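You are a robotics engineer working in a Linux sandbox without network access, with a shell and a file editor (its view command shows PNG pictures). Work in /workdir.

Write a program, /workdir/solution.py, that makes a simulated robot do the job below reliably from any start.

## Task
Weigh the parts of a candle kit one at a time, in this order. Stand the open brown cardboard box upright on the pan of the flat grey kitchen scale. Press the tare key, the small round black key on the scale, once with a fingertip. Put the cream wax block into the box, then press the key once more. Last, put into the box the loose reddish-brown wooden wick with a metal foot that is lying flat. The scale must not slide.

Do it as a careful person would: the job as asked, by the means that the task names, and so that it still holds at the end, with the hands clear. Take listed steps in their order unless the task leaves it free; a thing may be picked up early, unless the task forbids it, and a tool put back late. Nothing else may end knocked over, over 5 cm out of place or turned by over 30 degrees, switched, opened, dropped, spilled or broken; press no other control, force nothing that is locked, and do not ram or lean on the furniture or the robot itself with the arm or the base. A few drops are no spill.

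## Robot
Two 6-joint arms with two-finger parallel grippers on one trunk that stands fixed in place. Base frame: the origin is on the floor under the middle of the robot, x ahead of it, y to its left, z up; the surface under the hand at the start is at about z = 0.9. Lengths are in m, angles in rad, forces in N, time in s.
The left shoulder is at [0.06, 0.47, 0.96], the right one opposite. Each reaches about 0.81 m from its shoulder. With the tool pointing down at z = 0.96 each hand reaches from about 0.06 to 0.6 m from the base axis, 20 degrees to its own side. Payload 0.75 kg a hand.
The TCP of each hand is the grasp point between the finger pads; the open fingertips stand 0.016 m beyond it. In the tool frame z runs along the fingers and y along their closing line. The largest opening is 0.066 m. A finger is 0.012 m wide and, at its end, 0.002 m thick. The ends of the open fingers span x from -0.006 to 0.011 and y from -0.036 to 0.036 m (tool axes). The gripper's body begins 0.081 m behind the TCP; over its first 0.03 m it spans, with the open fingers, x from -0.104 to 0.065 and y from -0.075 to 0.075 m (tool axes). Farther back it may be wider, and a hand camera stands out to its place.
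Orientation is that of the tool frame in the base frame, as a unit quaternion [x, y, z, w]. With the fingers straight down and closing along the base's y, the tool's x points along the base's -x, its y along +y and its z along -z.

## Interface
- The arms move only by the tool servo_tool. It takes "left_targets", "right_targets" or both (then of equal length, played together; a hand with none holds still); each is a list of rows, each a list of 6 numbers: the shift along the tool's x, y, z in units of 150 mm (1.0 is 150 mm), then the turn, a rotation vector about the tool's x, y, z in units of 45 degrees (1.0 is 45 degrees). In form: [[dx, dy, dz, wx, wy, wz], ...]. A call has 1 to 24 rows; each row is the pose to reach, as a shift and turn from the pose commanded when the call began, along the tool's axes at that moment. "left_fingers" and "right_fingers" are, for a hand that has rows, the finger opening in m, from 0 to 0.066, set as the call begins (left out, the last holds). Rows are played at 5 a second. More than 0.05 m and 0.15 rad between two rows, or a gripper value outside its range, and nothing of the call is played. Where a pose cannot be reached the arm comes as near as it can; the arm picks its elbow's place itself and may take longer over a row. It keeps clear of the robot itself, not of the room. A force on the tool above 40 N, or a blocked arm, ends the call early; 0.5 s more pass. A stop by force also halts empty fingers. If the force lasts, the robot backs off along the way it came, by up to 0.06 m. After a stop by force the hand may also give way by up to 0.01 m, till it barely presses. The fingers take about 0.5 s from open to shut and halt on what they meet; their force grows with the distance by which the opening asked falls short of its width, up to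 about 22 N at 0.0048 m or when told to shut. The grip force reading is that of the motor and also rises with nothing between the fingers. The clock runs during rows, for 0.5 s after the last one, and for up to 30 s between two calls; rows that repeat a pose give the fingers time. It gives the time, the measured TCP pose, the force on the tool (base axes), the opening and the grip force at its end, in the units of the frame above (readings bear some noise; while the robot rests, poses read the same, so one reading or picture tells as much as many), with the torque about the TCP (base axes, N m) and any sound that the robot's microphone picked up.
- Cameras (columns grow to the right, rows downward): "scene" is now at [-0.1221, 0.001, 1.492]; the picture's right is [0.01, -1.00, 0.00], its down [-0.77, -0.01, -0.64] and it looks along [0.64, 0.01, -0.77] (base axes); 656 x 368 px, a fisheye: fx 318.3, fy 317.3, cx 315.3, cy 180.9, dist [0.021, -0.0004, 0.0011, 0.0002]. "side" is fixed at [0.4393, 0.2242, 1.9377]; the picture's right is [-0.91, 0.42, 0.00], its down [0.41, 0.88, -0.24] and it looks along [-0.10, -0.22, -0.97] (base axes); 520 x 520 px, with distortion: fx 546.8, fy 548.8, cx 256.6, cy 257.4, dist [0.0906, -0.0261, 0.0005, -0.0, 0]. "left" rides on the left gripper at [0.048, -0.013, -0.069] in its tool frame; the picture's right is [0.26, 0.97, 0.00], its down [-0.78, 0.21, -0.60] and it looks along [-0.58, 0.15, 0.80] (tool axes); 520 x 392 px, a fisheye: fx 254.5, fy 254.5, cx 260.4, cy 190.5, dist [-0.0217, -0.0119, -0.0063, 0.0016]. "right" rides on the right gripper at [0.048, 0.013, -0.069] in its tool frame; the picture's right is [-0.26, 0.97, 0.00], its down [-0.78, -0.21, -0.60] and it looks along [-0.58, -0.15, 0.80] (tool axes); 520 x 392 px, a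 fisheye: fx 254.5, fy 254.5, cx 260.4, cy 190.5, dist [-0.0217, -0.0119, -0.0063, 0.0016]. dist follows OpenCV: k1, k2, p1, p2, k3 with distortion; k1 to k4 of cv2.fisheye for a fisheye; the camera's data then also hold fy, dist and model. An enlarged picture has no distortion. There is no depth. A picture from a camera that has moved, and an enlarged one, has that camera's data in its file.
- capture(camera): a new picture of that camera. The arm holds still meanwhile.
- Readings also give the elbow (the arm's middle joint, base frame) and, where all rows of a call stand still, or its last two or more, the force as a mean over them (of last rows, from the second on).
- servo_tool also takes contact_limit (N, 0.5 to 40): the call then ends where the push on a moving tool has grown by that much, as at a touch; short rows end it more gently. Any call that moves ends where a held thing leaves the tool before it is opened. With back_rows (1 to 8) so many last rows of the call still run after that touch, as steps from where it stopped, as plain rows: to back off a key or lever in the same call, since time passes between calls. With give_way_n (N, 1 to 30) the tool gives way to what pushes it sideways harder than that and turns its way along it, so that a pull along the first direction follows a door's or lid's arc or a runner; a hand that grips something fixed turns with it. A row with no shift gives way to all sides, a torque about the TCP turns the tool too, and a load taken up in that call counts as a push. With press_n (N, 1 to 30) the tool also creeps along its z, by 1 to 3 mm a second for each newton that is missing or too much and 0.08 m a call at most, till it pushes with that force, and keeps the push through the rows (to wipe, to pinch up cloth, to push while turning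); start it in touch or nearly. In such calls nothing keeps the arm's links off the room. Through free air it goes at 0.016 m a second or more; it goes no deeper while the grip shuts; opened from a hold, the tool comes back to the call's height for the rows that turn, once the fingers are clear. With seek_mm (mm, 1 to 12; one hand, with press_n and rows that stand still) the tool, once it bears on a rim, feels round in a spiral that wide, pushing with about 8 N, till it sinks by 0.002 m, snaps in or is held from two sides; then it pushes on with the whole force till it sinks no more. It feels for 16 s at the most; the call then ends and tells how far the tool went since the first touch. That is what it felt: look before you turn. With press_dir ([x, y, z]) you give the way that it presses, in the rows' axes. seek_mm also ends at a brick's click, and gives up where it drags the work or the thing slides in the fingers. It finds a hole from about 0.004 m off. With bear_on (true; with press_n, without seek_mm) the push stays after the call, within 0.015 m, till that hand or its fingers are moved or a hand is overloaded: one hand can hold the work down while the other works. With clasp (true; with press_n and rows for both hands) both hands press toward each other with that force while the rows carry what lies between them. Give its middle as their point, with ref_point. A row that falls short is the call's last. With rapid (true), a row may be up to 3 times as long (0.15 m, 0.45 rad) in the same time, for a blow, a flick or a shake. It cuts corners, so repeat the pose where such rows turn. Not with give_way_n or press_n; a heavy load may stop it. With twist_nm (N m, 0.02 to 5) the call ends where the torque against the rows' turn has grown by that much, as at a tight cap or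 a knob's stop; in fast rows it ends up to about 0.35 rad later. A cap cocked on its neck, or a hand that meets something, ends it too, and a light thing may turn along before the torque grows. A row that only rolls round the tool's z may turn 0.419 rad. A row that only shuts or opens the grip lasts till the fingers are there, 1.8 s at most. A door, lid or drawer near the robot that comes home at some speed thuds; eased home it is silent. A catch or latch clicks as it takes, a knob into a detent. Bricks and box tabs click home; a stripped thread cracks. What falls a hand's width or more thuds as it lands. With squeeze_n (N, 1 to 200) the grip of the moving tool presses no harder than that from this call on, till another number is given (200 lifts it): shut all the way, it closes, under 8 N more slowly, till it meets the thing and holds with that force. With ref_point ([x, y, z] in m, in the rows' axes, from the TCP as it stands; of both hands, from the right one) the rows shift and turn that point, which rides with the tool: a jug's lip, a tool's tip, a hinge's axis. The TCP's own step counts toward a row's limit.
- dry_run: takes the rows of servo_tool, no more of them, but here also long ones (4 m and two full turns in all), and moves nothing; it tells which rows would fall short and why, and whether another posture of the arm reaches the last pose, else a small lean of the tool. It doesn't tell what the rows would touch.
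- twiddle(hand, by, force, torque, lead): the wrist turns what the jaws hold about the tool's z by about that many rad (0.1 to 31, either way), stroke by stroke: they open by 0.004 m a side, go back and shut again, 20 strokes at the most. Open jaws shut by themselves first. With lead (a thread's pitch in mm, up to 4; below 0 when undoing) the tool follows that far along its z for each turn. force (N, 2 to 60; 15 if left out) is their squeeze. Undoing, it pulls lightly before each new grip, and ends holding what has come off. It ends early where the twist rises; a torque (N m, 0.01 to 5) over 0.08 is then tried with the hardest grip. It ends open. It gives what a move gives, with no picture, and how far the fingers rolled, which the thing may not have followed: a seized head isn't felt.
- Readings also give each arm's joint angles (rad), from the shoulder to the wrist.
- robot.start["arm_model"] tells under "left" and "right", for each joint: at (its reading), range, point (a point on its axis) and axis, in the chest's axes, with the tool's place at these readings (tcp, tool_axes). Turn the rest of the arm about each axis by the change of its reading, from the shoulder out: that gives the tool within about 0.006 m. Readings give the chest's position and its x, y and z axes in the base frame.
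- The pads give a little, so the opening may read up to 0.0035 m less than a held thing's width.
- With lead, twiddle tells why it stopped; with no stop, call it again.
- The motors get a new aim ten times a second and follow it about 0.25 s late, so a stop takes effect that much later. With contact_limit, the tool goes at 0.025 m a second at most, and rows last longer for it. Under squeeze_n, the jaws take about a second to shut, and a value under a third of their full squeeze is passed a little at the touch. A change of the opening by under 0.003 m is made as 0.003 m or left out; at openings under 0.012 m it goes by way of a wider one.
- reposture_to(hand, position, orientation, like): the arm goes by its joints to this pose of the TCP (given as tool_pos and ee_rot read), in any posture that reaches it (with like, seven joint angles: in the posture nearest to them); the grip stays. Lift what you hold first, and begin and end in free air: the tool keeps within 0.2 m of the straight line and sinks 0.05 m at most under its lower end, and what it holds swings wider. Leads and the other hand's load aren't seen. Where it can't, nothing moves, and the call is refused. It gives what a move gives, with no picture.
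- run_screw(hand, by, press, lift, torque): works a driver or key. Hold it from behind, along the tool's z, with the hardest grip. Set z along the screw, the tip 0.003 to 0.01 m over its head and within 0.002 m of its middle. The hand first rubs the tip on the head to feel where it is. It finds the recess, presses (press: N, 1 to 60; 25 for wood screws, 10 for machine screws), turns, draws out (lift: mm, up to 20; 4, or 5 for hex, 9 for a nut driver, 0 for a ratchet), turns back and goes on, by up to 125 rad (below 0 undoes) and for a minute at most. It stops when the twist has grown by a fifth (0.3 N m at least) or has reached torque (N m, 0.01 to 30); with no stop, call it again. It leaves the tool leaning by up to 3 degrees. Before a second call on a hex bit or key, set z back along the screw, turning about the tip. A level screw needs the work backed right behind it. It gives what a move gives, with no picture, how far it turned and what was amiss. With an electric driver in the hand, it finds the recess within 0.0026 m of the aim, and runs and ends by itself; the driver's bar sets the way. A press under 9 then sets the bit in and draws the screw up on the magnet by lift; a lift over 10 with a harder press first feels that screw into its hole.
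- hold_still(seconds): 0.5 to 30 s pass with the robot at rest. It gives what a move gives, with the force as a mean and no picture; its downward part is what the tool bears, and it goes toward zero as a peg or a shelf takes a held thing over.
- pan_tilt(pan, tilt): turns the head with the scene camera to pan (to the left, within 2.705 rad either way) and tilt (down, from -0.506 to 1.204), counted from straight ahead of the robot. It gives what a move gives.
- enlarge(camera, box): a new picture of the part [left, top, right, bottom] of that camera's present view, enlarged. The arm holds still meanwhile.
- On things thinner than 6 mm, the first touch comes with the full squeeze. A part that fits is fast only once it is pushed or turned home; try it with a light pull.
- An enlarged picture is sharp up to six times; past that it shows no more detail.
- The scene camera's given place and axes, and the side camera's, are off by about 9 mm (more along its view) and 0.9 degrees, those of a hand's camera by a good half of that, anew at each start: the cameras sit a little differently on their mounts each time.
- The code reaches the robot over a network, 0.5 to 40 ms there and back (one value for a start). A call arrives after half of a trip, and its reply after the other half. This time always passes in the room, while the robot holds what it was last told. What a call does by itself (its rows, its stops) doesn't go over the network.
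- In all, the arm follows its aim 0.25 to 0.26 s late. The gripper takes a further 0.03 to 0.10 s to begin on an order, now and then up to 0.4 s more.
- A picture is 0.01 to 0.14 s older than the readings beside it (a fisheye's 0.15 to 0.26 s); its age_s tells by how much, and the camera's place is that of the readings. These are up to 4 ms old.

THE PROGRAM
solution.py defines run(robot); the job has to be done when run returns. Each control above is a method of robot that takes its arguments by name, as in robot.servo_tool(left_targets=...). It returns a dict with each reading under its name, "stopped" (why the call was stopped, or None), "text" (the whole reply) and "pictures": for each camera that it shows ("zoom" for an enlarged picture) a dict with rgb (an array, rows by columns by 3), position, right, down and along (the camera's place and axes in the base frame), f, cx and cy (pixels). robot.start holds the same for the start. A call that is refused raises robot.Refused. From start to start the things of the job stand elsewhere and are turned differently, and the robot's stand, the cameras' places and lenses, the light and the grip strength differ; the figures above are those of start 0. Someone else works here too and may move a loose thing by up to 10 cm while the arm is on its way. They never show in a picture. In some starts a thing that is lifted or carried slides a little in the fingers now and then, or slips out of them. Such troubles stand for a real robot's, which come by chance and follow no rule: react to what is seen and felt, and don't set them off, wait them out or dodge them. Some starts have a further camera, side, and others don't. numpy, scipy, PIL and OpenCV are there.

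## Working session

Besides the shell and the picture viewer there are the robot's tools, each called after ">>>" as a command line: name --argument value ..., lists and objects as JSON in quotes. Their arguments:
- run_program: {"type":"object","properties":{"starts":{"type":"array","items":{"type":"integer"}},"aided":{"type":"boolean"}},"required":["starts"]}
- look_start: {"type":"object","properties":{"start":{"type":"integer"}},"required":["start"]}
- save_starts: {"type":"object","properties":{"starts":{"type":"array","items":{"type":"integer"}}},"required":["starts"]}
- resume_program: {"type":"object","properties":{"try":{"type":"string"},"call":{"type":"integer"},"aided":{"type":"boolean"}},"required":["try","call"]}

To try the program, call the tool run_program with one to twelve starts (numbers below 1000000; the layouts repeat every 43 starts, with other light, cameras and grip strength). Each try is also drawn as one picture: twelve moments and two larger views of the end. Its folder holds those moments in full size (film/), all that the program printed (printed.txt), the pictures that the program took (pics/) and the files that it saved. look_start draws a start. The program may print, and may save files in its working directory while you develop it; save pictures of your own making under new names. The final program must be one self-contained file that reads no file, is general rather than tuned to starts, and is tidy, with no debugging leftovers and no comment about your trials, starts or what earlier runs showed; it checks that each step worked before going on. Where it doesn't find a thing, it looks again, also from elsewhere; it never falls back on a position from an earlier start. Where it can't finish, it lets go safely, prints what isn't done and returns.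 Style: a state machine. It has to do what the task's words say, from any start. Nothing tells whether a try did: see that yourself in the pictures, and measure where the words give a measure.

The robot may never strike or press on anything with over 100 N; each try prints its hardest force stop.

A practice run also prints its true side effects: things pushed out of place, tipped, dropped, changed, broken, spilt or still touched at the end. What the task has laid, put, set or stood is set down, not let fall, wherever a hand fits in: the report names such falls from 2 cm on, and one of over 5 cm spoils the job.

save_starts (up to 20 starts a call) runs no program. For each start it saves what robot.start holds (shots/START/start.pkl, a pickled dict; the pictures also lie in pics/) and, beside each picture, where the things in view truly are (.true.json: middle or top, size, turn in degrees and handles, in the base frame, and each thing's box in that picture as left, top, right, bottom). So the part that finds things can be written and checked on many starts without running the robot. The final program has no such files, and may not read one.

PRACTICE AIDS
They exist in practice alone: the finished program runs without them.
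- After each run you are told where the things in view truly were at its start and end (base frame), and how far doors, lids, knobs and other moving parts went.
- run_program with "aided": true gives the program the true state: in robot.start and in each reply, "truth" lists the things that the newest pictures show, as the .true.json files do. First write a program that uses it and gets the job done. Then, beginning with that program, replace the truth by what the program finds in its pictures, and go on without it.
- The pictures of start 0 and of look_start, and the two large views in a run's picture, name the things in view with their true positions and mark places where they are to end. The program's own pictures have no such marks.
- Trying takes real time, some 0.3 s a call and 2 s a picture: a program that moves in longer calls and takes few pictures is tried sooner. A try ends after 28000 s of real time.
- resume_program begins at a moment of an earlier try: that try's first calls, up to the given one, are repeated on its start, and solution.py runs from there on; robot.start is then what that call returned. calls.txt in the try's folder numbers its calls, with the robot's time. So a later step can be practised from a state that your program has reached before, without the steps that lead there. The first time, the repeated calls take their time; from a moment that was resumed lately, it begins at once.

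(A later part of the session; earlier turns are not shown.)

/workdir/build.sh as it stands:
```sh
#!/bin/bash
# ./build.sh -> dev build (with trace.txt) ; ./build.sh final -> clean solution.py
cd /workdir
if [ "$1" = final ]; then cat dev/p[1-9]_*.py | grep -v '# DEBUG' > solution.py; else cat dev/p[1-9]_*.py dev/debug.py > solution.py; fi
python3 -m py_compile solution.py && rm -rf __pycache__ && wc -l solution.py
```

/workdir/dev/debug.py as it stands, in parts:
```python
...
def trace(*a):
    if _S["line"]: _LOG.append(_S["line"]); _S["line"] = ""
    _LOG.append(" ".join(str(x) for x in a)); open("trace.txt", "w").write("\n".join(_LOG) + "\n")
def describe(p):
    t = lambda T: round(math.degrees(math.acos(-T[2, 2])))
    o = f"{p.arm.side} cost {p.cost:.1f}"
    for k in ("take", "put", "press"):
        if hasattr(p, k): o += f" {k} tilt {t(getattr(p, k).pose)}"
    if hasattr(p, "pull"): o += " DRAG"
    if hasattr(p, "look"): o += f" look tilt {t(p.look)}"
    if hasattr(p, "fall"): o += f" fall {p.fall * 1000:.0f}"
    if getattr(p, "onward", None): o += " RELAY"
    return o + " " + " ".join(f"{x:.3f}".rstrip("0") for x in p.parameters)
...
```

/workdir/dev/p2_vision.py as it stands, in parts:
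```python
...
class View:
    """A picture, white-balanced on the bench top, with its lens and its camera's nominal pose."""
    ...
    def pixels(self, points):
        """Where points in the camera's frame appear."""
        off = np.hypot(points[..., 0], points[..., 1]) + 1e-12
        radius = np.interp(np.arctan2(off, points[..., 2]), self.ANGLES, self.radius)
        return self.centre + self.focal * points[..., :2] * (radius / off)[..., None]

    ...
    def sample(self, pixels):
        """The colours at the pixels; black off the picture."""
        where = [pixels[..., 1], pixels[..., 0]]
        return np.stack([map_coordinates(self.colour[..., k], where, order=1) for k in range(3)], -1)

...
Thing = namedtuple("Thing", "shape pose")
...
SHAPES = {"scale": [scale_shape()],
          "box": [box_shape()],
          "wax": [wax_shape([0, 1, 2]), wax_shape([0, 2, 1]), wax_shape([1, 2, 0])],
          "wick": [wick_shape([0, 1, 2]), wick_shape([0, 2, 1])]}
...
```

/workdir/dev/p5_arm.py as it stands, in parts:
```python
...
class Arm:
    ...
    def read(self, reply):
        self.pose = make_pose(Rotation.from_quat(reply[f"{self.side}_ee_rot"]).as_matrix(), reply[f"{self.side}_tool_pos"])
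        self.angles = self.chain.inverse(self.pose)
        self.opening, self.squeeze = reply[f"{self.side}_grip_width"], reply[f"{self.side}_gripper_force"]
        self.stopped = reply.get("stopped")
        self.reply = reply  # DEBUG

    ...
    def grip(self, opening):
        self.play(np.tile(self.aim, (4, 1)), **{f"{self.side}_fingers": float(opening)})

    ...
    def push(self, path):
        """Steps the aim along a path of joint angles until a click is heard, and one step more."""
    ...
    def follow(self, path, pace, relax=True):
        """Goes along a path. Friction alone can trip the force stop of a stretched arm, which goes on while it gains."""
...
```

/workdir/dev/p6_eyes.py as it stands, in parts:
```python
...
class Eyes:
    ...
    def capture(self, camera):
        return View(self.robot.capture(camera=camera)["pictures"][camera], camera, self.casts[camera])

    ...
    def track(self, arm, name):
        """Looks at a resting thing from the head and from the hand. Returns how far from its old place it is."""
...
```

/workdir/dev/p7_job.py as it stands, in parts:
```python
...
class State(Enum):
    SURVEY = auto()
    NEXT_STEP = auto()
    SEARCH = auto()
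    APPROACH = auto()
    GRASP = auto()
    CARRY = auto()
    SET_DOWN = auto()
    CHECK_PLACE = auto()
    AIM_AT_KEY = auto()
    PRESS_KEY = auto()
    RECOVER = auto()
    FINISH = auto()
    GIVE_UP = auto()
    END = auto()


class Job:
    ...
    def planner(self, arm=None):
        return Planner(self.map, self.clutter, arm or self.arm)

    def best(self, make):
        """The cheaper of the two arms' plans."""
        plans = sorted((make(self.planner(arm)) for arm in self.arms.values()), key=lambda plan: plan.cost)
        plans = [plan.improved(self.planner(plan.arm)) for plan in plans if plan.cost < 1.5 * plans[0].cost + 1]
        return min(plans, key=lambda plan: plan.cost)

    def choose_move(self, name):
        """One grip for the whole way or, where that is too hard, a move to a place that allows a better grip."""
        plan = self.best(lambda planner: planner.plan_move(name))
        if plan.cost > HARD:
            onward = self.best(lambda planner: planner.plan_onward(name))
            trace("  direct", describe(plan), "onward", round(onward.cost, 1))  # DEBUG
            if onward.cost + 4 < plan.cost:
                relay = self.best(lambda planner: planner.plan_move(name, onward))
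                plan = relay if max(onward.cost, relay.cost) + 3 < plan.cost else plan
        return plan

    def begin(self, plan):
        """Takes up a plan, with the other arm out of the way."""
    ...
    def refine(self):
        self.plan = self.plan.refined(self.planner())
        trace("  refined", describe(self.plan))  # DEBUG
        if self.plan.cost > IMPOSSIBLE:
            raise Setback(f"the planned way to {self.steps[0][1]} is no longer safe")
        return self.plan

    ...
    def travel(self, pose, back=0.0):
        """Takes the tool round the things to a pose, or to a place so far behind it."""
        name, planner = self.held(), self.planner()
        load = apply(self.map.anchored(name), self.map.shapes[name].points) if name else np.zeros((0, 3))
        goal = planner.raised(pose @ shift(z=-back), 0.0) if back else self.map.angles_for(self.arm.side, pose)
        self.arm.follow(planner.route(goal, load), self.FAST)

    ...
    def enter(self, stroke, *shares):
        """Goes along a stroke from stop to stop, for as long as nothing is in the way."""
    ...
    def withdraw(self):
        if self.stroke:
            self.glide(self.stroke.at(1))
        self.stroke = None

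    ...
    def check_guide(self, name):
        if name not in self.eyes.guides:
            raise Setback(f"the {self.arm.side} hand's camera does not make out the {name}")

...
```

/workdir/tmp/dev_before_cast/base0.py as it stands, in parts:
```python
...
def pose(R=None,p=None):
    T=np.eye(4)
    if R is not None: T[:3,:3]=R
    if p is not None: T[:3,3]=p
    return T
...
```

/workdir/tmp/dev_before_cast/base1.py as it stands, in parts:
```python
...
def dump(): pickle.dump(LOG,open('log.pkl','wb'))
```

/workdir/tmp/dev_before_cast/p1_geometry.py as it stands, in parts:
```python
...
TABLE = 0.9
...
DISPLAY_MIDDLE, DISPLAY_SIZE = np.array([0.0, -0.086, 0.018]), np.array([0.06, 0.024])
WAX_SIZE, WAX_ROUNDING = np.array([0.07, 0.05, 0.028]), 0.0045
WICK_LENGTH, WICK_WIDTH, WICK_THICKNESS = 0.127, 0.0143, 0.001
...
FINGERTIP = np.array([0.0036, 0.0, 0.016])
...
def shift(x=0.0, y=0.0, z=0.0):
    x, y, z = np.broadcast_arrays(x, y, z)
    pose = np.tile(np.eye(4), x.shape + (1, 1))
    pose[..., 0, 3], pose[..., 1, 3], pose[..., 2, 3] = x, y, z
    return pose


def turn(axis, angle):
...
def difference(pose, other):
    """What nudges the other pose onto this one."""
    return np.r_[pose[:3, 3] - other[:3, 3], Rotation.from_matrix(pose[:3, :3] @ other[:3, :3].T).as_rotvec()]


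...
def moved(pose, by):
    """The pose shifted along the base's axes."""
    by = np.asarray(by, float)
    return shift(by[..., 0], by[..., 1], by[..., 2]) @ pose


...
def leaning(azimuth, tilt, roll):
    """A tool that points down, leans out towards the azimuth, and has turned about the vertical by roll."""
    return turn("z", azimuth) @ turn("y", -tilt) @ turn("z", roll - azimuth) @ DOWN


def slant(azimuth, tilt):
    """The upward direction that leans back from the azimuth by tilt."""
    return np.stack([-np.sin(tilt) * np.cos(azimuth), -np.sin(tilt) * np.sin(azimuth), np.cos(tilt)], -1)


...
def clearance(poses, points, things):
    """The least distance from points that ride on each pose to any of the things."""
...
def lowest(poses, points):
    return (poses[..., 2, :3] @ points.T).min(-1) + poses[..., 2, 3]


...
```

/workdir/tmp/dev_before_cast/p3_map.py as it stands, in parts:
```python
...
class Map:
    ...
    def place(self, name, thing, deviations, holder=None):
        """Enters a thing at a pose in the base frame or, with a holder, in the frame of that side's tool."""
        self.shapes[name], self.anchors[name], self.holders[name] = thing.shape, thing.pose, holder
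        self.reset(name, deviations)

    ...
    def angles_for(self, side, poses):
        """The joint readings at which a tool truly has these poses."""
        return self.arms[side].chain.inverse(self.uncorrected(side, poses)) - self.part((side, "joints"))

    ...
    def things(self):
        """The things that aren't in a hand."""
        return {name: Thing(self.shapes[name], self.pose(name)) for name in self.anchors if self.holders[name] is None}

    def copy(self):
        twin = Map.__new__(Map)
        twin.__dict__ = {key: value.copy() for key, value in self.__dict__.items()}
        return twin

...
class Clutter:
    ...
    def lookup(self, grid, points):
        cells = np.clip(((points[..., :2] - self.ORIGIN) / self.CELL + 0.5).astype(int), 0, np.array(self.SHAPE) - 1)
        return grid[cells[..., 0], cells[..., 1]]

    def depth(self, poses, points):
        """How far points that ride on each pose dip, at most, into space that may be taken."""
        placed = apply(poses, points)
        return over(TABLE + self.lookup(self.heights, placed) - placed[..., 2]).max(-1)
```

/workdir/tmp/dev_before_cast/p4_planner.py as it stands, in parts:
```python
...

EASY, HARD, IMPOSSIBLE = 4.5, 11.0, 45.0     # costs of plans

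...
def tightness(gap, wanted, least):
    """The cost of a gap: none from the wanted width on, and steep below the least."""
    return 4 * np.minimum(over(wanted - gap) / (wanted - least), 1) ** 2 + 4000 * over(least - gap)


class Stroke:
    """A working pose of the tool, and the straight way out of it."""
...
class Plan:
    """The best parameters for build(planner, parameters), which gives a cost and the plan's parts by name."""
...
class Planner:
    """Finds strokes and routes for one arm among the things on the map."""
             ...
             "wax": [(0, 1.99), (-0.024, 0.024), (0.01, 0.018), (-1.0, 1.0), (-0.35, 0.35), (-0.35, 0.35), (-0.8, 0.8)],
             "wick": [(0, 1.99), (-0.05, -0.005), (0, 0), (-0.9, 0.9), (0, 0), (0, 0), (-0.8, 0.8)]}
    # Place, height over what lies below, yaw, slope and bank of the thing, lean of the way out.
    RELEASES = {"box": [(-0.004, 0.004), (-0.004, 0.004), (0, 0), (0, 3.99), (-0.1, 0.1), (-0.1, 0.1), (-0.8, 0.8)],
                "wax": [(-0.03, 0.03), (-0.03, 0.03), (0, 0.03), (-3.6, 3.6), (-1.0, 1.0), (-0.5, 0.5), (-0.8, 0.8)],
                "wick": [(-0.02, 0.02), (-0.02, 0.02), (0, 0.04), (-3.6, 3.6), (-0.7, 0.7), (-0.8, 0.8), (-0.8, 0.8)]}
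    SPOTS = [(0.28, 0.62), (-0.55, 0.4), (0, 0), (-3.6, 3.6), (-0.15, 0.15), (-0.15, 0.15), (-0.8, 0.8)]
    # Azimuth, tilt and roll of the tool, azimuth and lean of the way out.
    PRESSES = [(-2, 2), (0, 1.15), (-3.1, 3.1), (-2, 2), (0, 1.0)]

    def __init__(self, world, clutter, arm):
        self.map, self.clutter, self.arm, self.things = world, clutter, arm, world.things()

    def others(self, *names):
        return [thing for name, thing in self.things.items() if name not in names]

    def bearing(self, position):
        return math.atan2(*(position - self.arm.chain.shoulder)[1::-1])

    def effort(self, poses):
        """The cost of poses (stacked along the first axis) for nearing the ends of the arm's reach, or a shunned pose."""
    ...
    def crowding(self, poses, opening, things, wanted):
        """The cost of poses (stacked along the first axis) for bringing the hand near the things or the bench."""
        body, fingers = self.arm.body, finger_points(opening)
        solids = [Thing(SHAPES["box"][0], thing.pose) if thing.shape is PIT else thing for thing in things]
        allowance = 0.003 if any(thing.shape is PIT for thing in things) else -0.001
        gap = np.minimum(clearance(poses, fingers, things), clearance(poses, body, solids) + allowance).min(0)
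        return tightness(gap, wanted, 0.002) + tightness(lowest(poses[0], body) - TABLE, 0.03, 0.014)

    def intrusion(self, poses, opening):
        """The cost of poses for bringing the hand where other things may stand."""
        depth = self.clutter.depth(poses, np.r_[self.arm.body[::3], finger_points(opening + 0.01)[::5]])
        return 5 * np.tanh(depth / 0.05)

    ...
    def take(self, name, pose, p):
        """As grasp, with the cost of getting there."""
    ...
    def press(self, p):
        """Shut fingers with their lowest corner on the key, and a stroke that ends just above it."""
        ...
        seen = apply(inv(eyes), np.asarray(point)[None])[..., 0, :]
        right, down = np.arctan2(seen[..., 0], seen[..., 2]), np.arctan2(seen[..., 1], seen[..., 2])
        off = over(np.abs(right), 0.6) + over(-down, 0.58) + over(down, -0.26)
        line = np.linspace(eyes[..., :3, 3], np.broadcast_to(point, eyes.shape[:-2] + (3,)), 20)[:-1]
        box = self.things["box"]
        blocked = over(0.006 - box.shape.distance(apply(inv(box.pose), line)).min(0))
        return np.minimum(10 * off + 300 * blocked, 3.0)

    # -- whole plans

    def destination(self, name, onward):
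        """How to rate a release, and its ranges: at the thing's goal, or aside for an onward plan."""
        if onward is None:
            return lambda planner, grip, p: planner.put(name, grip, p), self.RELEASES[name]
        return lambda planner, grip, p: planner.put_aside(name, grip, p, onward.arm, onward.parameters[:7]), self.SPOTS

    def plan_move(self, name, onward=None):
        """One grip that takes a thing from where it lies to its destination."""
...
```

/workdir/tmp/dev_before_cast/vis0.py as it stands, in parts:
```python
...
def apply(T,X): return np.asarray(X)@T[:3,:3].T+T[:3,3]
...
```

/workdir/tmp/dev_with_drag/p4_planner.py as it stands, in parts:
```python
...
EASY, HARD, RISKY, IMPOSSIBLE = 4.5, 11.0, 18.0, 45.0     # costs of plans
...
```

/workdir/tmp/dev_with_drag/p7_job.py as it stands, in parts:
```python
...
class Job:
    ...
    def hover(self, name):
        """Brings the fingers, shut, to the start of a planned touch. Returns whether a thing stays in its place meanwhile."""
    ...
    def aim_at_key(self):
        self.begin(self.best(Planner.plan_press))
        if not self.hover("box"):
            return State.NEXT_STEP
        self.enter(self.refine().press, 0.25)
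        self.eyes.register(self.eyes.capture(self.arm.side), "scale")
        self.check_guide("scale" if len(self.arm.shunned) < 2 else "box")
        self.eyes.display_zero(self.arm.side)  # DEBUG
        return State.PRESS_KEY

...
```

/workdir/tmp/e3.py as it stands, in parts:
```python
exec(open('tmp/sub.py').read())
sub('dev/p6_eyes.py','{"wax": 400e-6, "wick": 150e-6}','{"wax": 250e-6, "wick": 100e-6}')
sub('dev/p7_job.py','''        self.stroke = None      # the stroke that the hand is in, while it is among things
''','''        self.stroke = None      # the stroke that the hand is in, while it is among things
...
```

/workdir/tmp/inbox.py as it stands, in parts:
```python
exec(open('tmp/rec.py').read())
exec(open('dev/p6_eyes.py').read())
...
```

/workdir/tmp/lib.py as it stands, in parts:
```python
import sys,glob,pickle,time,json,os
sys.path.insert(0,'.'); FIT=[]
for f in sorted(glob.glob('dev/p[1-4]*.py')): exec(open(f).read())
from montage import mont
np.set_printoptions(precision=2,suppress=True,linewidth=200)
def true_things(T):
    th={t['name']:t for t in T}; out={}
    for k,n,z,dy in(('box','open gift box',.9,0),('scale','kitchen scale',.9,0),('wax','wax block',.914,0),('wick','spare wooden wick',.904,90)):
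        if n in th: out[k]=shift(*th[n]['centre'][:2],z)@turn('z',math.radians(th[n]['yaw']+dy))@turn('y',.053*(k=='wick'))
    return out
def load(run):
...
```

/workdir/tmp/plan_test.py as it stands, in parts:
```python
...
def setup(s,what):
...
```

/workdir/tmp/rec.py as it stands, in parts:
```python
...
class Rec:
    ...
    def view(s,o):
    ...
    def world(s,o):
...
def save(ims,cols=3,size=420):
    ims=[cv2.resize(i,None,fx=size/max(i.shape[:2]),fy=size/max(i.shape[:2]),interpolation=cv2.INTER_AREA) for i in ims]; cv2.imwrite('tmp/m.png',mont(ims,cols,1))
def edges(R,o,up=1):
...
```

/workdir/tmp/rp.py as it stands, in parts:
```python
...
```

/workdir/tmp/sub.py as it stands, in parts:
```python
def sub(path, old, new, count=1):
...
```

```bash
cd /workdir && cat > tmp/clut.py <<'E'
import json,glob,numpy as np
seen={}
for s in range(43):
    T=[]
    for f in glob.glob(f'shots/{s}/pics/*.true.json'): T+=json.load(open(f))['things']
    w=[t for t in T if t['name']=='spare wooden wick']
    if not w: continue
    o=np.array(w[0]['centre'])-[0.444,-0.2,0.904]
    for t in T:
        if 'centre' in t:
            p=np.array(t['centre'])-o
            if t['name'] not in('open gift box','kitchen scale','wax block') and 'tare' not in t['name'] and p[2]>0.89 and p[0]<0.9 and -0.5<p[1]<0.2: seen.setdefault((t['name'],round(p[0],2),round(p[1],2)),(np.round(p,3).tolist(),t.get('size')))
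for k,v in sorted(seen.items(),key=lambda kv:kv[1][0][1]): print(k[0],v)
E
python3 tmp/clut.py | head -30; sed -n 305,335p tmp/dev_with_drag/p4_planner.py; sed -n 100,112p tmp/dev_with_drag/p7_job.py; sed -n 250,292p tmp/dev_with_drag/p7_job.py; grep -n "def hover" -A12 tmp/dev_with_drag/p7_job.py
```

```text
thank-you card ([0.555, -0.475, 0.9], [0.1, 0.065, 0.0])
thank-you card ([0.555, -0.475, 0.9], [0.1, 0.065, 0.0])
ink pad ([0.549, -0.345, 0.907], [0.11, 0.072, 0.014])
ink pad lid ([0.622, -0.345, 0.903], None)
spare wooden wick ([0.444, -0.2, 0.904], [0.019, 0.015, 0.127])

    def plan_put(self, name, onward):
        """The release of a thing as it now sits in the hand."""
        put, ranges = self.destination(name, onward)
        return Plan(self, lambda planner, p: put(planner, inv(planner.map.anchored(name)), p), ranges)

    def plan_press(self):
        def build(planner, p):
            cost, stroke, contact = planner.touch("scale", KEY_TOP, p)
            return cost, dict(press=stroke, contact=contact)

        return Plan(self, build, self.TOUCHES)

    def plan_drag(self, name):
        """A fingertip on top of a thing that is hard to grip, to draw it to where that is easier."""
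        def build(planner, p):
            (shape, pose), others, outline = planner.things[name], planner.others(name), planner.map.shapes[name].outlines[0]
            cost, stroke, contact = planner.touch(name, [0, 0, outline.points[:, 2].max() + outline.rounding], p[:5])
            pull = p[5, ..., None] * slant(p[6], 0 * p[6] + math.pi / 2)
            tools, places = (np.stack([moved(start, share * pull) for share in (0.3, 0.65, 1)]) for start in (contact, pose))
            cost += planner.effort(tools) + planner.crowding(tools, 0.0, others, 0.016) + (p[5] / 0.07) ** 2
            cost += tightness(clearance(places, shape.points, others).min(0), 0.025, 0.008)
            cost += tightness(planner.clutter.lookup(planner.clutter.room, apply(places[-1], shape.points)).min(-1), 0.03, 0)
            cost += planner.take(name, places[-1], p[7:])[0]
            return cost, dict(press=stroke, contact=contact, pull=pull, rest=places[-1])

        return Plan(self, build, self.TOUCHES + [(0.04, 0.14), (-1.9, 1.9)] + self.GRIPS[name])

    def plan_look(self, point):
        """A tool pose from which the hand camera looks down on a point, past the fingertips."""
        def build(planner, p):
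        if plan.cost > HARD:
            onward = self.best(lambda planner: planner.plan_onward(name))
            trace("  direct", describe(plan), "onward", round(onward.cost, 1))  # DEBUG
            if onward.cost + 4 < plan.cost:
                relay = self.best(lambda planner: planner.plan_move(name, onward))
                plan = relay if max(onward.cost, relay.cost) + 3 < plan.cost else plan
        if plan.cost > RISKY and name != "box" and self.visits[State.DRAG, len(self.steps)] < 3:
            drag = self.best(lambda planner: planner.plan_drag(name))
            trace("  else", describe(plan), "drag", round(drag.cost, 1))  # DEBUG
            plan = drag if drag.cost + 3 < plan.cost else plan
        return plan

    def begin(self, plan):
                yield self.look_down(spot)

        for view in views():
            if name in ("wax", "wick") and view.camera != "scene" and eyes.in_box(view, name):
                eyes.find(name, view)
                return self.step_done()
            if eyes.find(name, view) or (name != "scale" and eyes.find(name, view, eyes.ASKEW)):
                if name in ("wax", "wick") and self.clutter.lookup(self.clutter.heights, self.map.pose(name)[:3, 3]):
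                    self.map.loosen(name, eyes.ASKEW)
                return State.NEXT_STEP
        raise Setback(f"the {name} is nowhere to be seen")

    def approach(self):
        self.begin(self.choose_move(self.name))
        if hasattr(self.plan, "pull"):
            return State.DRAG
        self.travel(self.plan.take.at(1), 0.07)
        self.arm.grip(self.planner().take_opening(self.name))
        if self.eyes.track(self.arm, self.name) > 0.02:
            return State.APPROACH
        self.check_guide(self.name)
        return State.GRASP

    def drag(self):
        name, arm = self.name, self.arm
        if not self.hover(name):
            return State.APPROACH
        self.check_guide(name)
        self.enter(self.refine().press, 0)
        way = moved(self.plan.contact, np.linspace(0, 1, 10)[:, None] * self.plan.pull - [0, 0, 0.01])
        arm.follow(self.map.angles_for(arm.side, way), self.SLOW)
        self.stroke = Stroke(moved(self.stroke.pose, self.plan.pull), self.stroke.out)
        self.withdraw()
        self.map.forget(name)
        return State.NEXT_STEP

    def grasp(self):
        name, arm = self.name, self.arm
        self.travel(self.refine().take.at(1))
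        if self.eyes.track(arm, name) > 0.015:
            return State.APPROACH
        self.check_guide(name)
        self.enter(self.refine().take, 1, 0.55, 0.2, 0)
168:    def hover(self, name):
169-        """Brings the fingers, shut, to the start of a planned touch. Returns whether a thing stays in its place meanwhile."""
170-        self.travel(self.plan.press.at(1), 0.06)
171-        if self.eyes.track(self.arm, name) > 0.008:
172-            return False
173-        self.arm.grip(0.0)
174-        self.travel(self.refine().press.at(1))
175-        return self.eyes.track(self.arm, name) < 0.008
176-
177-    def look_down(self, spot):
178-        """A hand camera's picture from above a spot on the bench."""
179-        self.begin(self.best(lambda planner: planner.plan_look(np.array([*spot, TABLE + 0.03]))))
180-        self.travel(self.plan.look)
```

```bash
cd /workdir && cat > tmp/v155.py <<'E'
exec(open('tmp/rec.py').read())
R=Rec('runs/029_start155')
o=[o for o in R.obs if o['camera']=='scene'][0]
w=R.world(R.obs[-1]); 
# top view of the bench from the head's bench picture and the last hand picture
def top(w,v,x0=0.4,x1=0.95,y0=-0.55,y1=0.1,s=1000):
    X,Y=np.meshgrid(np.arange(x1,x0,-1/s),np.arange(y1,y0,-1/s),indexing='ij')
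    P=np.stack([X,Y,0*X+TABLE],-1); im=(np.clip(v.sample(w.pixels(v,P)),0,1.2)*210).astype(np.uint8)[...,::-1].copy()
    for x in np.arange(0.5,0.95,0.1): cv2.line(im,(0,int((x1-x)*s)),(20,int((x1-x)*s)),(0,0,255)); cv2.putText(im,'%.1f'%x,(22,int((x1-x)*s)),0,.4,(0,0,255))
    for y in np.arange(-0.5,0.1,0.1): cv2.line(im,(int((y1-y)*s),0),(int((y1-y)*s),20),(0,0,255)); cv2.putText(im,'%.1f'%y,(int((y1-y)*s),32),0,.4,(0,0,255))
    return im
p=dict(R.pics[3]); p['rgb']=cv2.imdecode(p['rgb'],1); v=View(p,'scene',[])
oh=[o for o in R.obs if o['camera']=='right'][-1]
print({k:(t.get('centre'),t.get('size')) for k,t in oh['truth'].items()})
cv2.imwrite('tmp/m.png',np.hstack([top(w,v),top(w,R.view(oh))]))
E
python3 tmp/v155.py
```

```text
{'open gift box': ([0.568, -0.082, 0.963], [0.125, 0.125, 0.09]), 'kitchen scale pan': (None, [0.146, 0.14]), 'kitchen scale tare button': ([0.469, -0.15, 0.919], None), 'wax block': ([0.715, -0.225, 0.914], [0.07, 0.05, 0.028]), 'spare wooden wick': ([0.494, -0.25, 0.904], [0.019, 0.015, 0.127]), 'kitchen scale': ([0.548, -0.085, 0.909], [0.17, 0.22, 0.018]), 'mixing cup': ([0.8, -0.2, 0.938], [0.07, 0.068, 0.075]), 'ink pad': ([0.599, -0.395, 0.907], [0.11, 0.072, 0.014]), 'ink pad lid': ([0.672, -0.395, 0.903], None), 'stirring stick': ([0.86, -0.21, 0.901], [0.016, 0.003, 0.2]), 'thank-you card': ([0.605, -0.525, 0.9], [0.1, 0.065, 0.0]), 'small spray bottle trigger': ([0.909, -0.33, 1.08], None), 'mould release spray': ([0.94, -0.33, 1.012], [0.099, 0.052, 0.225]), 'mould drawer': ([0.503, -0.51, 0.775], None), 'small candle': ([0.738, -0.603, 0.933], [0.068, 0.068, 0.066])}
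```

View /workdir/tmp/m.png

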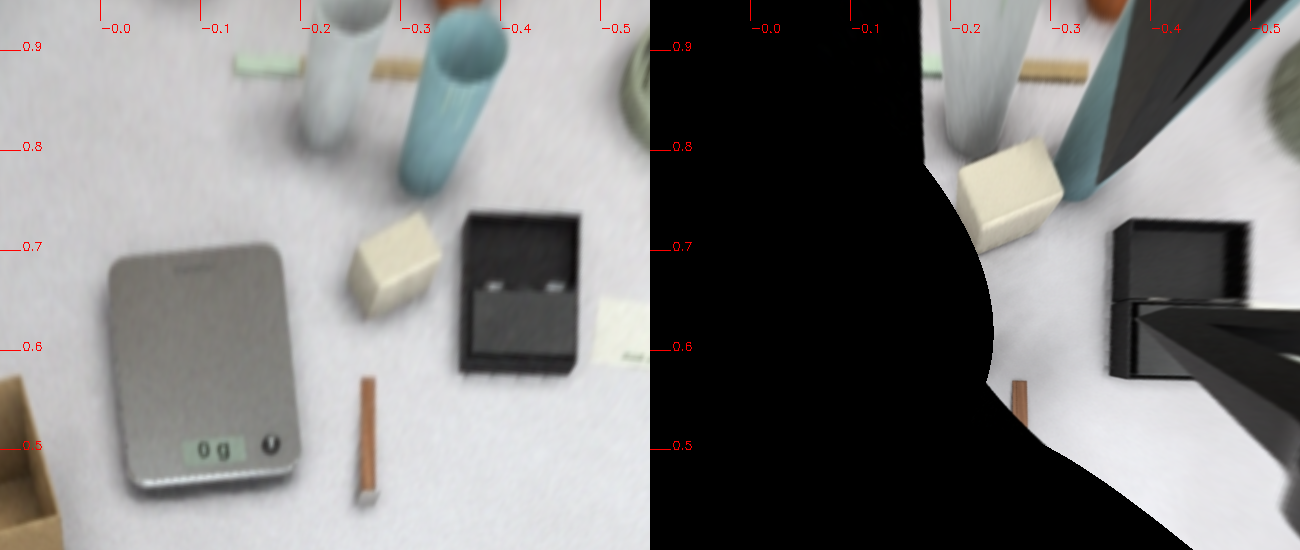

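```bash
cd /workdir
cat > tmp/mvlib.py <<'E'
import sys
a=sys.argv; __name__='x'; exec(open('tmp/plan_test.py').read())
class Bench(Clutter):
    def __init__(s,off):
        X,Y=np.meshgrid(*[np.arange(n)*s.CELL+o-d for n,o,d in zip(s.SHAPE,s.ORIGIN,off)],indexing='ij'); h=np.zeros(s.SHAPE)
        for x,y in((.75,-.15),(.71,-.25)): h[(np.hypot(X-x,Y-y)<.036)|((X>x)&(np.abs(Y-y)<.036))]=.1
        h[(X>.513)&(X<.66)&(Y<-.29)&(Y>-.4)]=.04; h[X>.8]=.2; h[X<.3]=.05; h[(Y<-.42)&(X>.5)]=.08; h[(Y>.2)&(X>.55)]=.24
        s.heights=h; s.room=cv2.distanceTransform((h==0).astype(np.uint8),cv2.DIST_L2,5)*s.CELL
def scene(s,T=None):
    M,C,arms=setup(s,'wax'); C=Bench(M.pose('wick')[:2,3]-[.444,-.2])
    if T is not None: M.place('wax',Thing(SHAPES['wax'][0],T),np.ones(6))
    return M,C,arms
def take_cost(M,C,arms,T):
    def build(pl,p): return pl.take('wax',T,p)[0],{}
    return min((Plan(Planner(M,C,x),build,Planner.GRIPS['wax']) for x in arms.values() if norm(T[:3,3]-x.chain.shoulder)<.95),key=lambda p:p.cost)
E
cat > tmp/mv2.py <<'E'
exec(open('tmp/mvlib.py').read())
out=[]
for s in range(int(a[1]),43,2):
    M,C,arms=scene(s); rng=np.random.default_rng(s); T0=M.pose('wax'); sh=SHAPES['wax'][0]; k=0
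    for _ in range(400):
        d,b=rng.uniform(.05,.1),rng.uniform(0,2*math.pi); T=moved(T0,[d*math.cos(b),d*math.sin(b),0])@turn('z',rng.uniform(-.12,.12))
        if clearance(T,sh.points,Planner(M,C,arms['left']).others('wax'))<0.015 or C.lookup(C.room,apply(T,sh.points)).min()<0.015: continue
        out.append((s,T,take_cost(M,C,arms,T).cost,b)); k+=1
        if k==6: break
pickle.dump(out,open(f'tmp/mv2_{a[1]}.pkl','wb'))
E
time (OMP_NUM_THREADS=1 python3 tmp/mv2.py 0 & OMP_NUM_THREADS=1 python3 tmp/mv2.py 1; wait); python3 - <<'E'
import pickle,numpy as np,math
o=sum((pickle.load(open(f'/workdir/tmp/mv2_{k}.pkl','rb')) for k in (0,1)),[])
c=np.array([x[2] for x in o]); print(len(o),[(t,int((c>t).sum())) for t in (11,15,20,30,45,100)], 'outward',np.mean([math.cos(x[3])>0 for x in o]))
for s,T,k,b in sorted(o,key=lambda x:x[0]):
    if k>20:
        v=T[:2,3]-[.06,-.47]; print(s,np.round(T[:2,3],3),'R%.3f'%np.hypot(*v),'off radial %d'%((math.degrees(math.atan2(T[1,0],T[0,0])-math.atan2(v[1],v[0]))+90)%180-90),round(k),end=' | ')
E
```

```text
Still running in the background as job /tmp/bash_jobs.1000/882f90e8b25a (pid 8321).
```

```bash
cat /tmp/bash_jobs.1000/882f90e8b25a/stdout /tmp/bash_jobs.1000/882f90e8b25a/stderr
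```

```text
258 [(11, 25), (15, 13), (20, 10), (30, 6), (45, 4), (100, 2)] outward 0.5077519379844961
8 [ 0.71  -0.122] R0.738 off radial -58 37 | 11 [ 0.661 -0.147] R0.682 off radial 83 25 | 23 [ 0.704 -0.101] R0.742 off radial 66 47 | 26 [ 0.699 -0.209] R0.690 off radial -77 20 | 29 [ 0.726 -0.171] R0.730 off radial 74 107 | 35 [ 0.635 -0.093] R0.687 off radial 82 25 | 35 [ 0.662 -0.09 ] R0.712 off radial 70 22 | 35 [ 0.693 -0.119] R0.724 off radial 83 179 | 35 [ 0.673 -0.099] R0.716 off radial 75 50 | 35 [ 0.686 -0.145] R0.705 off radial 78 36 | 
real	10m15.301s
user	18m35.899s
sys	0m30.520s
```

```bash
cd /workdir && cp -r dev tmp/dev_before_swing && cat > tmp/e4.py <<'E'
exec(open('tmp/sub.py').read())
sub('dev/p4_planner.py','EASY, HARD, IMPOSSIBLE = 4.5, 11.0, 45.0','EASY, HARD, RISKY, IMPOSSIBLE = 4.5, 11.0, 28.0, 45.0')
sub('dev/p4_planner.py','''    PRESSES = [(-2, 2), (0, 1.15), (-3.1, 3.1), (-2, 2), (0, 1.0)]
''','''    PRESSES = [(-2, 2), (0, 1.15), (-3.1, 3.1), (-2, 2), (0, 1.0)]
    # Which side of the thing, the fingertips' place along it and their distance from it, length of the push.
    SWINGS = [(0, 3.99), (-1, 1), (0.008, 0.03), (0.03, 0.09)]
''')
sub('dev/p4_planner.py','''    # -- whole plans
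''','''    def swing(self, name, p):
        """A push of the shut fingers on a side of a thing. Off the middle, it swings the thing round in an arc."""
        side, along, distance, length, azimuth, tilt, roll, way, lean = p
        (shape, pose), others = self.things[name], self.others(name)
        bearing, heading = self.bearing(pose[:3, 3]), math.atan2(pose[1, 0], pose[0, 0]) + np.floor(side) * math.pi / 2
        facing = shift(*pose[:2, 3], lowest(pose, shape.points) + 0.012) @ turn("z", heading)
        extent = apply(inv(facing) @ pose, shape.points).max(-2)
        offset, marks = along * (extent[..., 1] - 0.008), np.multiply.outer(np.linspace(0, 1, 8), length)
        bend = turn("z", -offset * marks / (2 * WAX_GYRATION ** 2))
        swung = facing @ bend @ shift(marks) @ bend
        places, tips = swung @ inv(facing) @ pose, (swung @ shift(-extent[..., 0] - distance, offset))[..., :3, 3]
        tools = moved(leaning(bearing + azimuth, tilt, bearing + roll) @ shift(*-FINGERTIP), tips)
        first, last = (Stroke(tools[k], 0.06 * slant(bearing + way, lean)) for k in (0, -1))
        poses = np.concatenate([first.along(0, 1), tools[3:4], last.along(0, 1)])
        cost = self.effort(poses) + self.crowding(poses, 0.0, others, 0.012) + self.intrusion(poses, 0.0).max(0)
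        for stroke, place in ((first, pose), (last, places[-1])):
            cost += self.crowding(pose @ inv(place) @ stroke.along(0, 0.2, 0.5), 0.0, [self.things[name]], 0.007)
        cost += tightness(clearance(places[3::2], shape.points, others).min(0), 0.015, 0.003)
        cost += 300 * self.clutter.depth(places[3::2], shape.points).max(0).clip(0, 0.02)
        cost += (distance / 0.015) ** 2 + (length / 0.07) ** 2 + (tilt / 0.9) ** 2 + 0.3 * lean ** 2
        return cost, dict(press=first, swing=tools, rest=places[-2])

    # -- whole plans
''')
sub('dev/p4_planner.py','''    def plan_look(self, point):''','''    def plan_swing(self, name):
        """A push that brings a thing that is hard to grip to where that is easier."""
        def build(planner, p):
            cost, parts = planner.swing(name, p[:9])
            return cost + planner.take(name, parts["rest"], p[9:])[0], parts

        return Plan(self, build, self.SWINGS + self.PRESSES + self.GRIPS[name])

    def plan_look(self, point):''')
sub('dev/p1_geometry.py','''WAX_SIZE, WAX_ROUNDING = np.array([0.07, 0.05, 0.028]), 0.0045''','''WAX_SIZE, WAX_ROUNDING, WAX_GYRATION = np.array([0.07, 0.05, 0.028]), 0.0045, 0.035''')
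E
python3 tmp/e4.py && ./build.sh && head -8 tmp/lib.py | cut -c1-200; grep -n "MOVED.*wax" runs/020_start99/trace.txt | head; cat > tmp/sw.py <<'E'
exec(open('tmp/mvlib.py').read())
o=sum((pickle.load(open(f'/workdir/tmp/mv2_{k}.pkl','rb')) for k in (0,1)),[])
cases=[(s,T,c) for s,T,c,b in o if c>24]
def at(s,x,y,yaw): return (s,shift(x,y,TABLE+.014)@turn('z',math.radians(yaw)),0)
cases=[at(26,.715,-.225,-66)]+[(13,moved(setup(13,'wax')[0].pose('wax'),[.037,.083,0]),0)]+cases
for s,T,c in cases[int(a[1])::2]:
    M,C,arms=scene(s,T); t=time.time()
    p=best(M,C,arms,lambda P:P.plan_swing('wax')); P=Planner(M,C,p.arm); q=p.parameters
    own=P.swing('wax',q[:9])[0]; d=difference(p.rest,T)
    n=(T@turn('z',np.floor(q[0])*math.pi/2))[:2,0]; b=P.bearing(T[:3,3])
    print(s,np.round(T[:2,3],3),'take %.0f'%c,p.arm.side,'cost %.1f own %.1f'%(p.cost,own),'dir %d'%math.degrees((math.atan2(n[1],n[0])-b+math.pi)%(2*math.pi)-math.pi),'along %.1f dist %.0f len %.0f az %.0f tilt %.0f roll %.0f'%(q[1],q[2]*1e3,q[3]*1e3,*np.degrees(q[4:7])),'moves',np.round(d[:2]*1e3),'turn %.0f'%math.degrees(d[5]),'%.0fs'%(time.time()-t),flush=True)
E
time (OMP_NUM_THREADS=1 python3 tmp/sw.py 0 & OMP_NUM_THREADS=1 python3 tmp/sw.py 1; wait)
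```

```text
1837 solution.py
import sys,glob,pickle,time,json,os
sys.path.insert(0,'.'); FIT=[]
for f in sorted(glob.glob('dev/p[1-4]*.py')): exec(open(f).read())
from montage import mont
np.set_printoptions(precision=2,suppress=True,linewidth=200)
def true_things(T):
    th={t['name']:t for t in T}; out={}
    for k,n,z,dy in(('box','open gift box',.9,0),('scale','kitchen scale',.9,0),('wax','wax block',.914,0),('wick','spare wooden wick',.904,90)):
122:  MOVED 85 wax block [37. 83.  0.] tilt 0
185:  MOVED 117 wax block [16. 37.  0.] tilt 0
26 [ 0.71 -0.23] take 0 right cost 6.1 own 2.3 dir 93 along 1.0 dist 11 len 73 az 21 tilt 43 roll -1 moves [ 1. 63.] turn -50 55s
13 [ 0.65 -0.09] take 0 right cost 5.3 own 1.9 dir 20 along -1.0 dist 10 len 36 az 5 tilt 51 roll -17 moves [ 9. 30.] turn 39 56s
11 [ 0.66 -0.15] take 25 right cost 4.4 own 2.0 dir 83 along 1.0 dist 12 len 59 az -1 tilt 31 roll -16 moves [-2. 50.] turn -40 17s
8 [ 0.71 -0.12] take 37 right cost 14.3 own 8.1 dir -58 along -1.0 dist 10 len 50 az 0 tilt 48 roll 33 moves [ 42. -10.] turn 34 55s
29 [ 0.73 -0.17] take 107 right cost 8.8 own 2.4 dir 75 along 1.0 dist 10 len 69 az 4 tilt 50 roll -11 moves [15. 57.] turn -47 59s
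23 [ 0.7 -0.1] take 47 right cost 11.5 own 1.9 dir 66 along 1.0 dist 10 len 45 az 3 tilt 48 roll -13 moves [ 6. 38.] turn -31 57s
35 [ 0.69 -0.12] take 179 right cost 8.5 own 2.5 dir 83 along 1.0 dist 11 len 74 az 7 tilt 46 roll -7 moves [ 3. 64.] turn -51 58s
35 [ 0.64 -0.09] take 25 right cost 4.2 own 1.8 dir 82 along 1.0 dist 11 len 62 az 9 tilt 34 roll -8 moves [-4. 53.] turn -42 79s
35 [ 0.69 -0.14] take 36 right cost 5.5 own 2.0 dir 78 along 1.0 dist 10 len 66 az 5 tilt 41 roll -11 moves [ 6. 56.] turn -45 87s
35 [ 0.67 -0.1 ] take 50 right cost 6.6 own 2.1 dir 75 along 1.0 dist 10 len 64 az 7 tilt 44 roll -16 moves [ 5. 54.] turn -43 78s
real	5m23.718s
user	8m56.692s
sys	0m23.594s
```

```bash
cd /workdir && cat > tmp/e5.py <<'E'
exec(open('tmp/sub.py').read())
sub('dev/p7_job.py','''    APPROACH = auto()
''','''    APPROACH = auto()
    SWING = auto()
''')
sub('dev/p7_job.py','''        """One grip for the whole way or, where that is too hard, a move to a place that allows a better grip."""''',
'''        """One grip for the whole way or, where that is too hard, a move or a push to a place that allows a better grip."""''')
sub('dev/p7_job.py','''                plan = relay if max(onward.cost, relay.cost) + 3 < plan.cost else plan
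''','''                plan = relay if max(onward.cost, relay.cost) + 3 < plan.cost else plan
        if plan.cost > RISKY and name == "wax" and self.visits[State.SWING, len(self.steps)] < 3:
            swing = self.best(lambda planner: planner.plan_swing(name))
            trace("  else", describe(plan), "swing", round(swing.cost, 1))  # DEBUG
            plan = swing if swing.cost + 10 < plan.cost else plan
''')
sub('dev/p7_job.py','''    def look_down(self, spot):''','''    def hover(self, name):
        """Brings the fingers, shut, to the start of a press or push. Returns whether a thing stays in its place meanwhile."""
        self.travel(self.plan.press.at(1), 0.06)
        if self.eyes.track(self.arm, name) > 0.008:
            return False
        self.arm.grip(0.0)
        self.travel(self.refine().press.at(1))
        return self.eyes.track(self.arm, name) < 0.008

    def look_down(self, spot):''')
sub('dev/p7_job.py','''        self.travel(self.plan.press.at(1), 0.06)
        if self.eyes.track(self.arm, "box") > 0.008:
            return State.NEXT_STEP
        self.arm.grip(0.0)
        self.travel(self.refine().press.at(1))
        if self.eyes.track(self.arm, "box") > 0.008:
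            return State.NEXT_STEP
''','''        if not self.hover("box"):
            return State.NEXT_STEP
''')
sub('dev/p7_job.py','''        self.begin(self.choose_move(self.name))
''','''        self.begin(self.choose_move(self.name))
        if hasattr(self.plan, "swing"):
            return State.SWING if self.hover(self.name) else State.APPROACH
''')
sub('dev/p7_job.py','''    def grasp(self):''','''    def swing(self):
        name, arm = self.name, self.arm
        self.check_guide(name)
        self.enter(self.refine().press, 0.5, 0.2, 0)
        way = np.concatenate([self.plan.swing, self.plan.swing[-2:-1]])
        self.stroke = Stroke(way[-1], self.stroke.out)
        arm.follow(self.map.angles_for(arm.side, way), self.SLOW)
        self.eyes.capture(arm.side)  # DEBUG
        self.map.place(name, Thing(self.map.shapes[name], self.plan.rest), self.eyes.LEVEL)
        self.withdraw()
        trace("  swung", difference(self.map.pose(name), self.plan.rest) * 1000)  # DEBUG
        self.eyes.track(arm, name)
        trace("  swung", difference(self.map.pose(name), self.plan.rest) * 1000)  # DEBUG
        return State.NEXT_STEP

    def grasp(self):''')
sub('dev/debug.py','''if hasattr(p, "pull"): o += " DRAG"''','''if hasattr(p, "swing"): o += " SWING"''')
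E
python3 tmp/e5.py && ./build.sh && cat dev/x_resume.py && tail -8 runs/029_start155/calls.txt | cut -c1-150; sed -n 112,127p runs/029_start155/trace.txt | cut -c1-150; sed -n 84,90p runs/020_start99/calls.txt | cut -c1-120
```

```text
1863 solution.py


# dev only: resume with the things taken from the truth; SKIP steps are done
SKIP = 2
def _survey(self):
    for arm in self.arms.values():
        self.park(arm)
    self.eyes = Eyes(self.robot, self.map)
    view = self.eyes.bench_view()
    th = _S["truth"]
    t = th["kitchen scale"]
    self.map.place("scale", Thing(SHAPES["scale"][0], shift(*t["centre"][:2], TABLE) @ turn("z", math.radians(t["yaw"]))), Eyes.LEVEL)
    self.map.observe(self.eyes.close_up("scale"), "scale")
    for name in ("box", "wax", "wick"):
        self.eyes.find(name, view)
    self.clutter = Clutter(view, self.map.camera(view), self.map.things().values())
    self.steps = self.steps[SKIP:]
    return State.NEXT_STEP
Job.survey = _survey
68 161.3 s enlarge
69 161.5 s capture
70 165.0 s servo_tool
71 165.0 s enlarge
72 165.2 s enlarge
73 165.4 s enlarge
74 165.7 s capture
75 200.6 s servo_tool
  refined right cost 7.0 take tilt 36 put tilt 33 fall 16 1.641 -0.004 0.018 0.599 -0.174 0.07 -0.209 -0.003 0.004 0.001 -1.595 -0.003 0.163 -0.283
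  MOVED 71 wax block [66. 42.  0.] tilt 0
    #73 scene: wax 0.86 e[16,-21,0] |
    guess 0.02 0 0 0.86
find wax scene 0.86 True 2
    #74 right: fingers 0.50 |
    #74 right: wax 1.00 | wick 1.00 | shift 1
== APPROACH wax
  direct right cost 97.7 take tilt 52 put tilt 39 fall 16 0.288 0.024 0.018 -0.865 0.35 0.35 -0.01 -0.009 -0.004 0.005 1.317 0.056 -0.39 -0.138 onward
  plan right cost 94.2 take tilt 53 put tilt 53 RELAY 0.387 0.024 0.018 -0.885 0.35 0.35 0. 0.464 -0.357 0. 0.294 0.001 -0. 0.
SETBACK there is no safe way to put the wax into the box 
== RECOVER wax
== NEXT_STEP wax
  box on pan [9.  3.2] 0.45712853877207665
== APPROACH wax
  direct right cost 99.3 take tilt 52 put tilt 39 fall 16 0.073 0.024 0.018 -0.852 0.35 0.35 -0.048 -0.009 -0.004 0.005 1.317 0.042 -0.384 -0.129 onwa
84 157.2 s servo_tool
85 157.3 s enlarge
86 157.4 s enlarge
87 157.5 s capture
88 160.2 s servo_tool
89 165.0 s servo_tool
90 165.1 s enlarge
```

```bash
cd /workdir && ./build.sh && cat dev/x_resume.py >> solution.py
```

```text
1863 solution.py
```

>>> resume_program --try "runs/029_start155" --call 74 --aided true

```text
start 155: the program ran to its end; ended at 692 s after 206 calls; force stops 0; side effects: none; picture: runs/030_start155/film.png
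truly, at the start (base frame, m): open gift box middle [0.375, 0.122, 0.945], turned -73.0 degrees; kitchen scale pan top [0.566, -0.083, 0.918], turned -83.0 degrees; kitchen scale tare button middle [0.469, -0.15, 0.919], slid to -0.0 (shut 0.0, open 0.002); wax block middle [0.649, -0.267, 0.914], turned -61.0 degrees; spare wooden wick middle [0.494, -0.25, 0.904], turned -90.0 degrees; kitchen scale middle [0.548, -0.085, 0.909], turned -83.0 degrees
truly, at the end (base frame, m): open gift box middle [0.569, -0.082, 0.963], turned -84.0 degrees; kitchen scale pan top [0.566, -0.083, 0.918], turned -83.0 degrees; kitchen scale tare button middle [0.469, -0.15, 0.919], slid to -0.0 (shut 0.0, open 0.002); wax block middle [0.582, -0.08, 0.936], turned -174.0 degrees; spare wooden wick middle [0.56, -0.09, 0.95], turned 144.0 degrees; kitchen scale middle [0.548, -0.085, 0.909], turned -83.0 degrees
truly, parts that move: kitchen scale tare button slides from 0 (shut) to 2 (open) mm: -0 at the start, -0 to 2 on the way, -0 at the end; wick drawer slides from 0 (shut) to 360 (open) mm: 0 at the start, 0 to 0 on the way, 0 at the end; wax tap turns from 0 (shut) to 90 (open) degrees: 0 at the start, 0 to 0 on the way, 0 at the end; melter heat dial turns from 0 (shut) to 180 (open) degrees: 0 at the start, 0 to 0 on the way, 0 at the end; melter switch turns from 0 (shut) to 50 (open) degrees: -0 at the start, -0 to -0 on the way, -0 at the end; ink pad lid turns from 0 (shut) to 180 (open) degrees: 180 at the start, 180 to 180 on the way, 180 at the end; small spray bottle trigger turns from 0 (shut) to 20 (open) degrees: -0 at the start, -0 to -0 on the way, -0 at the end; fragrance pump slides from 0 (shut) to 13 (open) mm: -0 at the start, -0 to -0 on the way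, -0 at the end
Setback in CARRY: the right arm was stopped (stopped in row 6 (right hand): the held thing left the tool; the commanded pose is now the measured one)
Setback in CARRY: the wax is not in the hand
Done: put the wax into the box
Done: tare the wax
Done: put the wick into the box
```

>>> resume_program --try "runs/020_start99" --call 87 --aided true

```text
start 99: the program ran to its end; ended at 468 s after 140 calls; force stops 0; side effects: none; picture: runs/031_start99/film.png
truly, at the start (base frame, m): open gift box middle [0.471, 0.246, 0.945], turned -92.0 degrees; kitchen scale pan top [0.461, -0.028, 0.918], turned -6.0 degrees; kitchen scale tare button middle [0.506, -0.137, 0.919], slid to -0.0 (shut 0.0, open 0.002); wax block middle [0.611, -0.173, 0.914], turned 143.0 degrees; spare wooden wick middle [0.444, -0.2, 0.904], turned -90.0 degrees; kitchen scale middle [0.459, -0.046, 0.909], turned -6.0 degrees; wick drawer middle [0.453, 0.12, 0.775], slid to 0.0 (shut 0.0, open 0.36)
truly, at the end (base frame, m): open gift box middle [0.46, -0.028, 0.963], turned 174.0 degrees; kitchen scale pan top [0.461, -0.028, 0.918], turned -5.0 degrees; kitchen scale tare button middle [0.506, -0.137, 0.919], slid to -0.0 (shut 0.0, open 0.002); wax block middle [0.464, -0.018, 0.936], turned -102.0 degrees; spare wooden wick middle [0.453, -0.038, 0.95], turned 124.0 degrees; kitchen scale middle [0.459, -0.046, 0.909], turned -5.0 degrees; thank-you card middle [0.555, -0.475, 0.9], turned -96.0 degrees; ink pad middle [0.549, -0.345, 0.907], turned -90.0 degrees
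truly, parts that move: kitchen scale tare button slides from 0 (shut) to 2 (open) mm: -0 at the start, -0 to 2 on the way, -0 at the end; wick drawer slides from 0 (shut) to 360 (open) mm: 0 at the start, 0 to 0 on the way, 0 at the end; wax tap turns from 0 (shut) to 90 (open) degrees: 0 at the start, 0 to 0 on the way, 0 at the end; melter heat dial turns from 0 (shut) to 180 (open) degrees: 0 at the start, 0 to 0 on the way, 0 at the end; melter switch turns from 0 (shut) to 50 (open) degrees: -0 at the start, -0 to -0 on the way, -0 at the end; ink pad lid turns from 0 (shut) to 180 (open) degrees: 180 at the start, 180 to 180 on the way, 180 at the end; small spray bottle trigger turns from 0 (shut) to 20 (open) degrees: -0 at the start, -0 to -0 on the way, -0 at the end; mould drawer slides from 0 (shut) to 360 (open) mm: 0 at the start, 0 to 0 on the way, 0 at the end
Setback in GRASP: the planned way to put the wax into the box is no longer safe
Done: put the wax into the box
Done: tare the wax
Done: put the wick into the box
```

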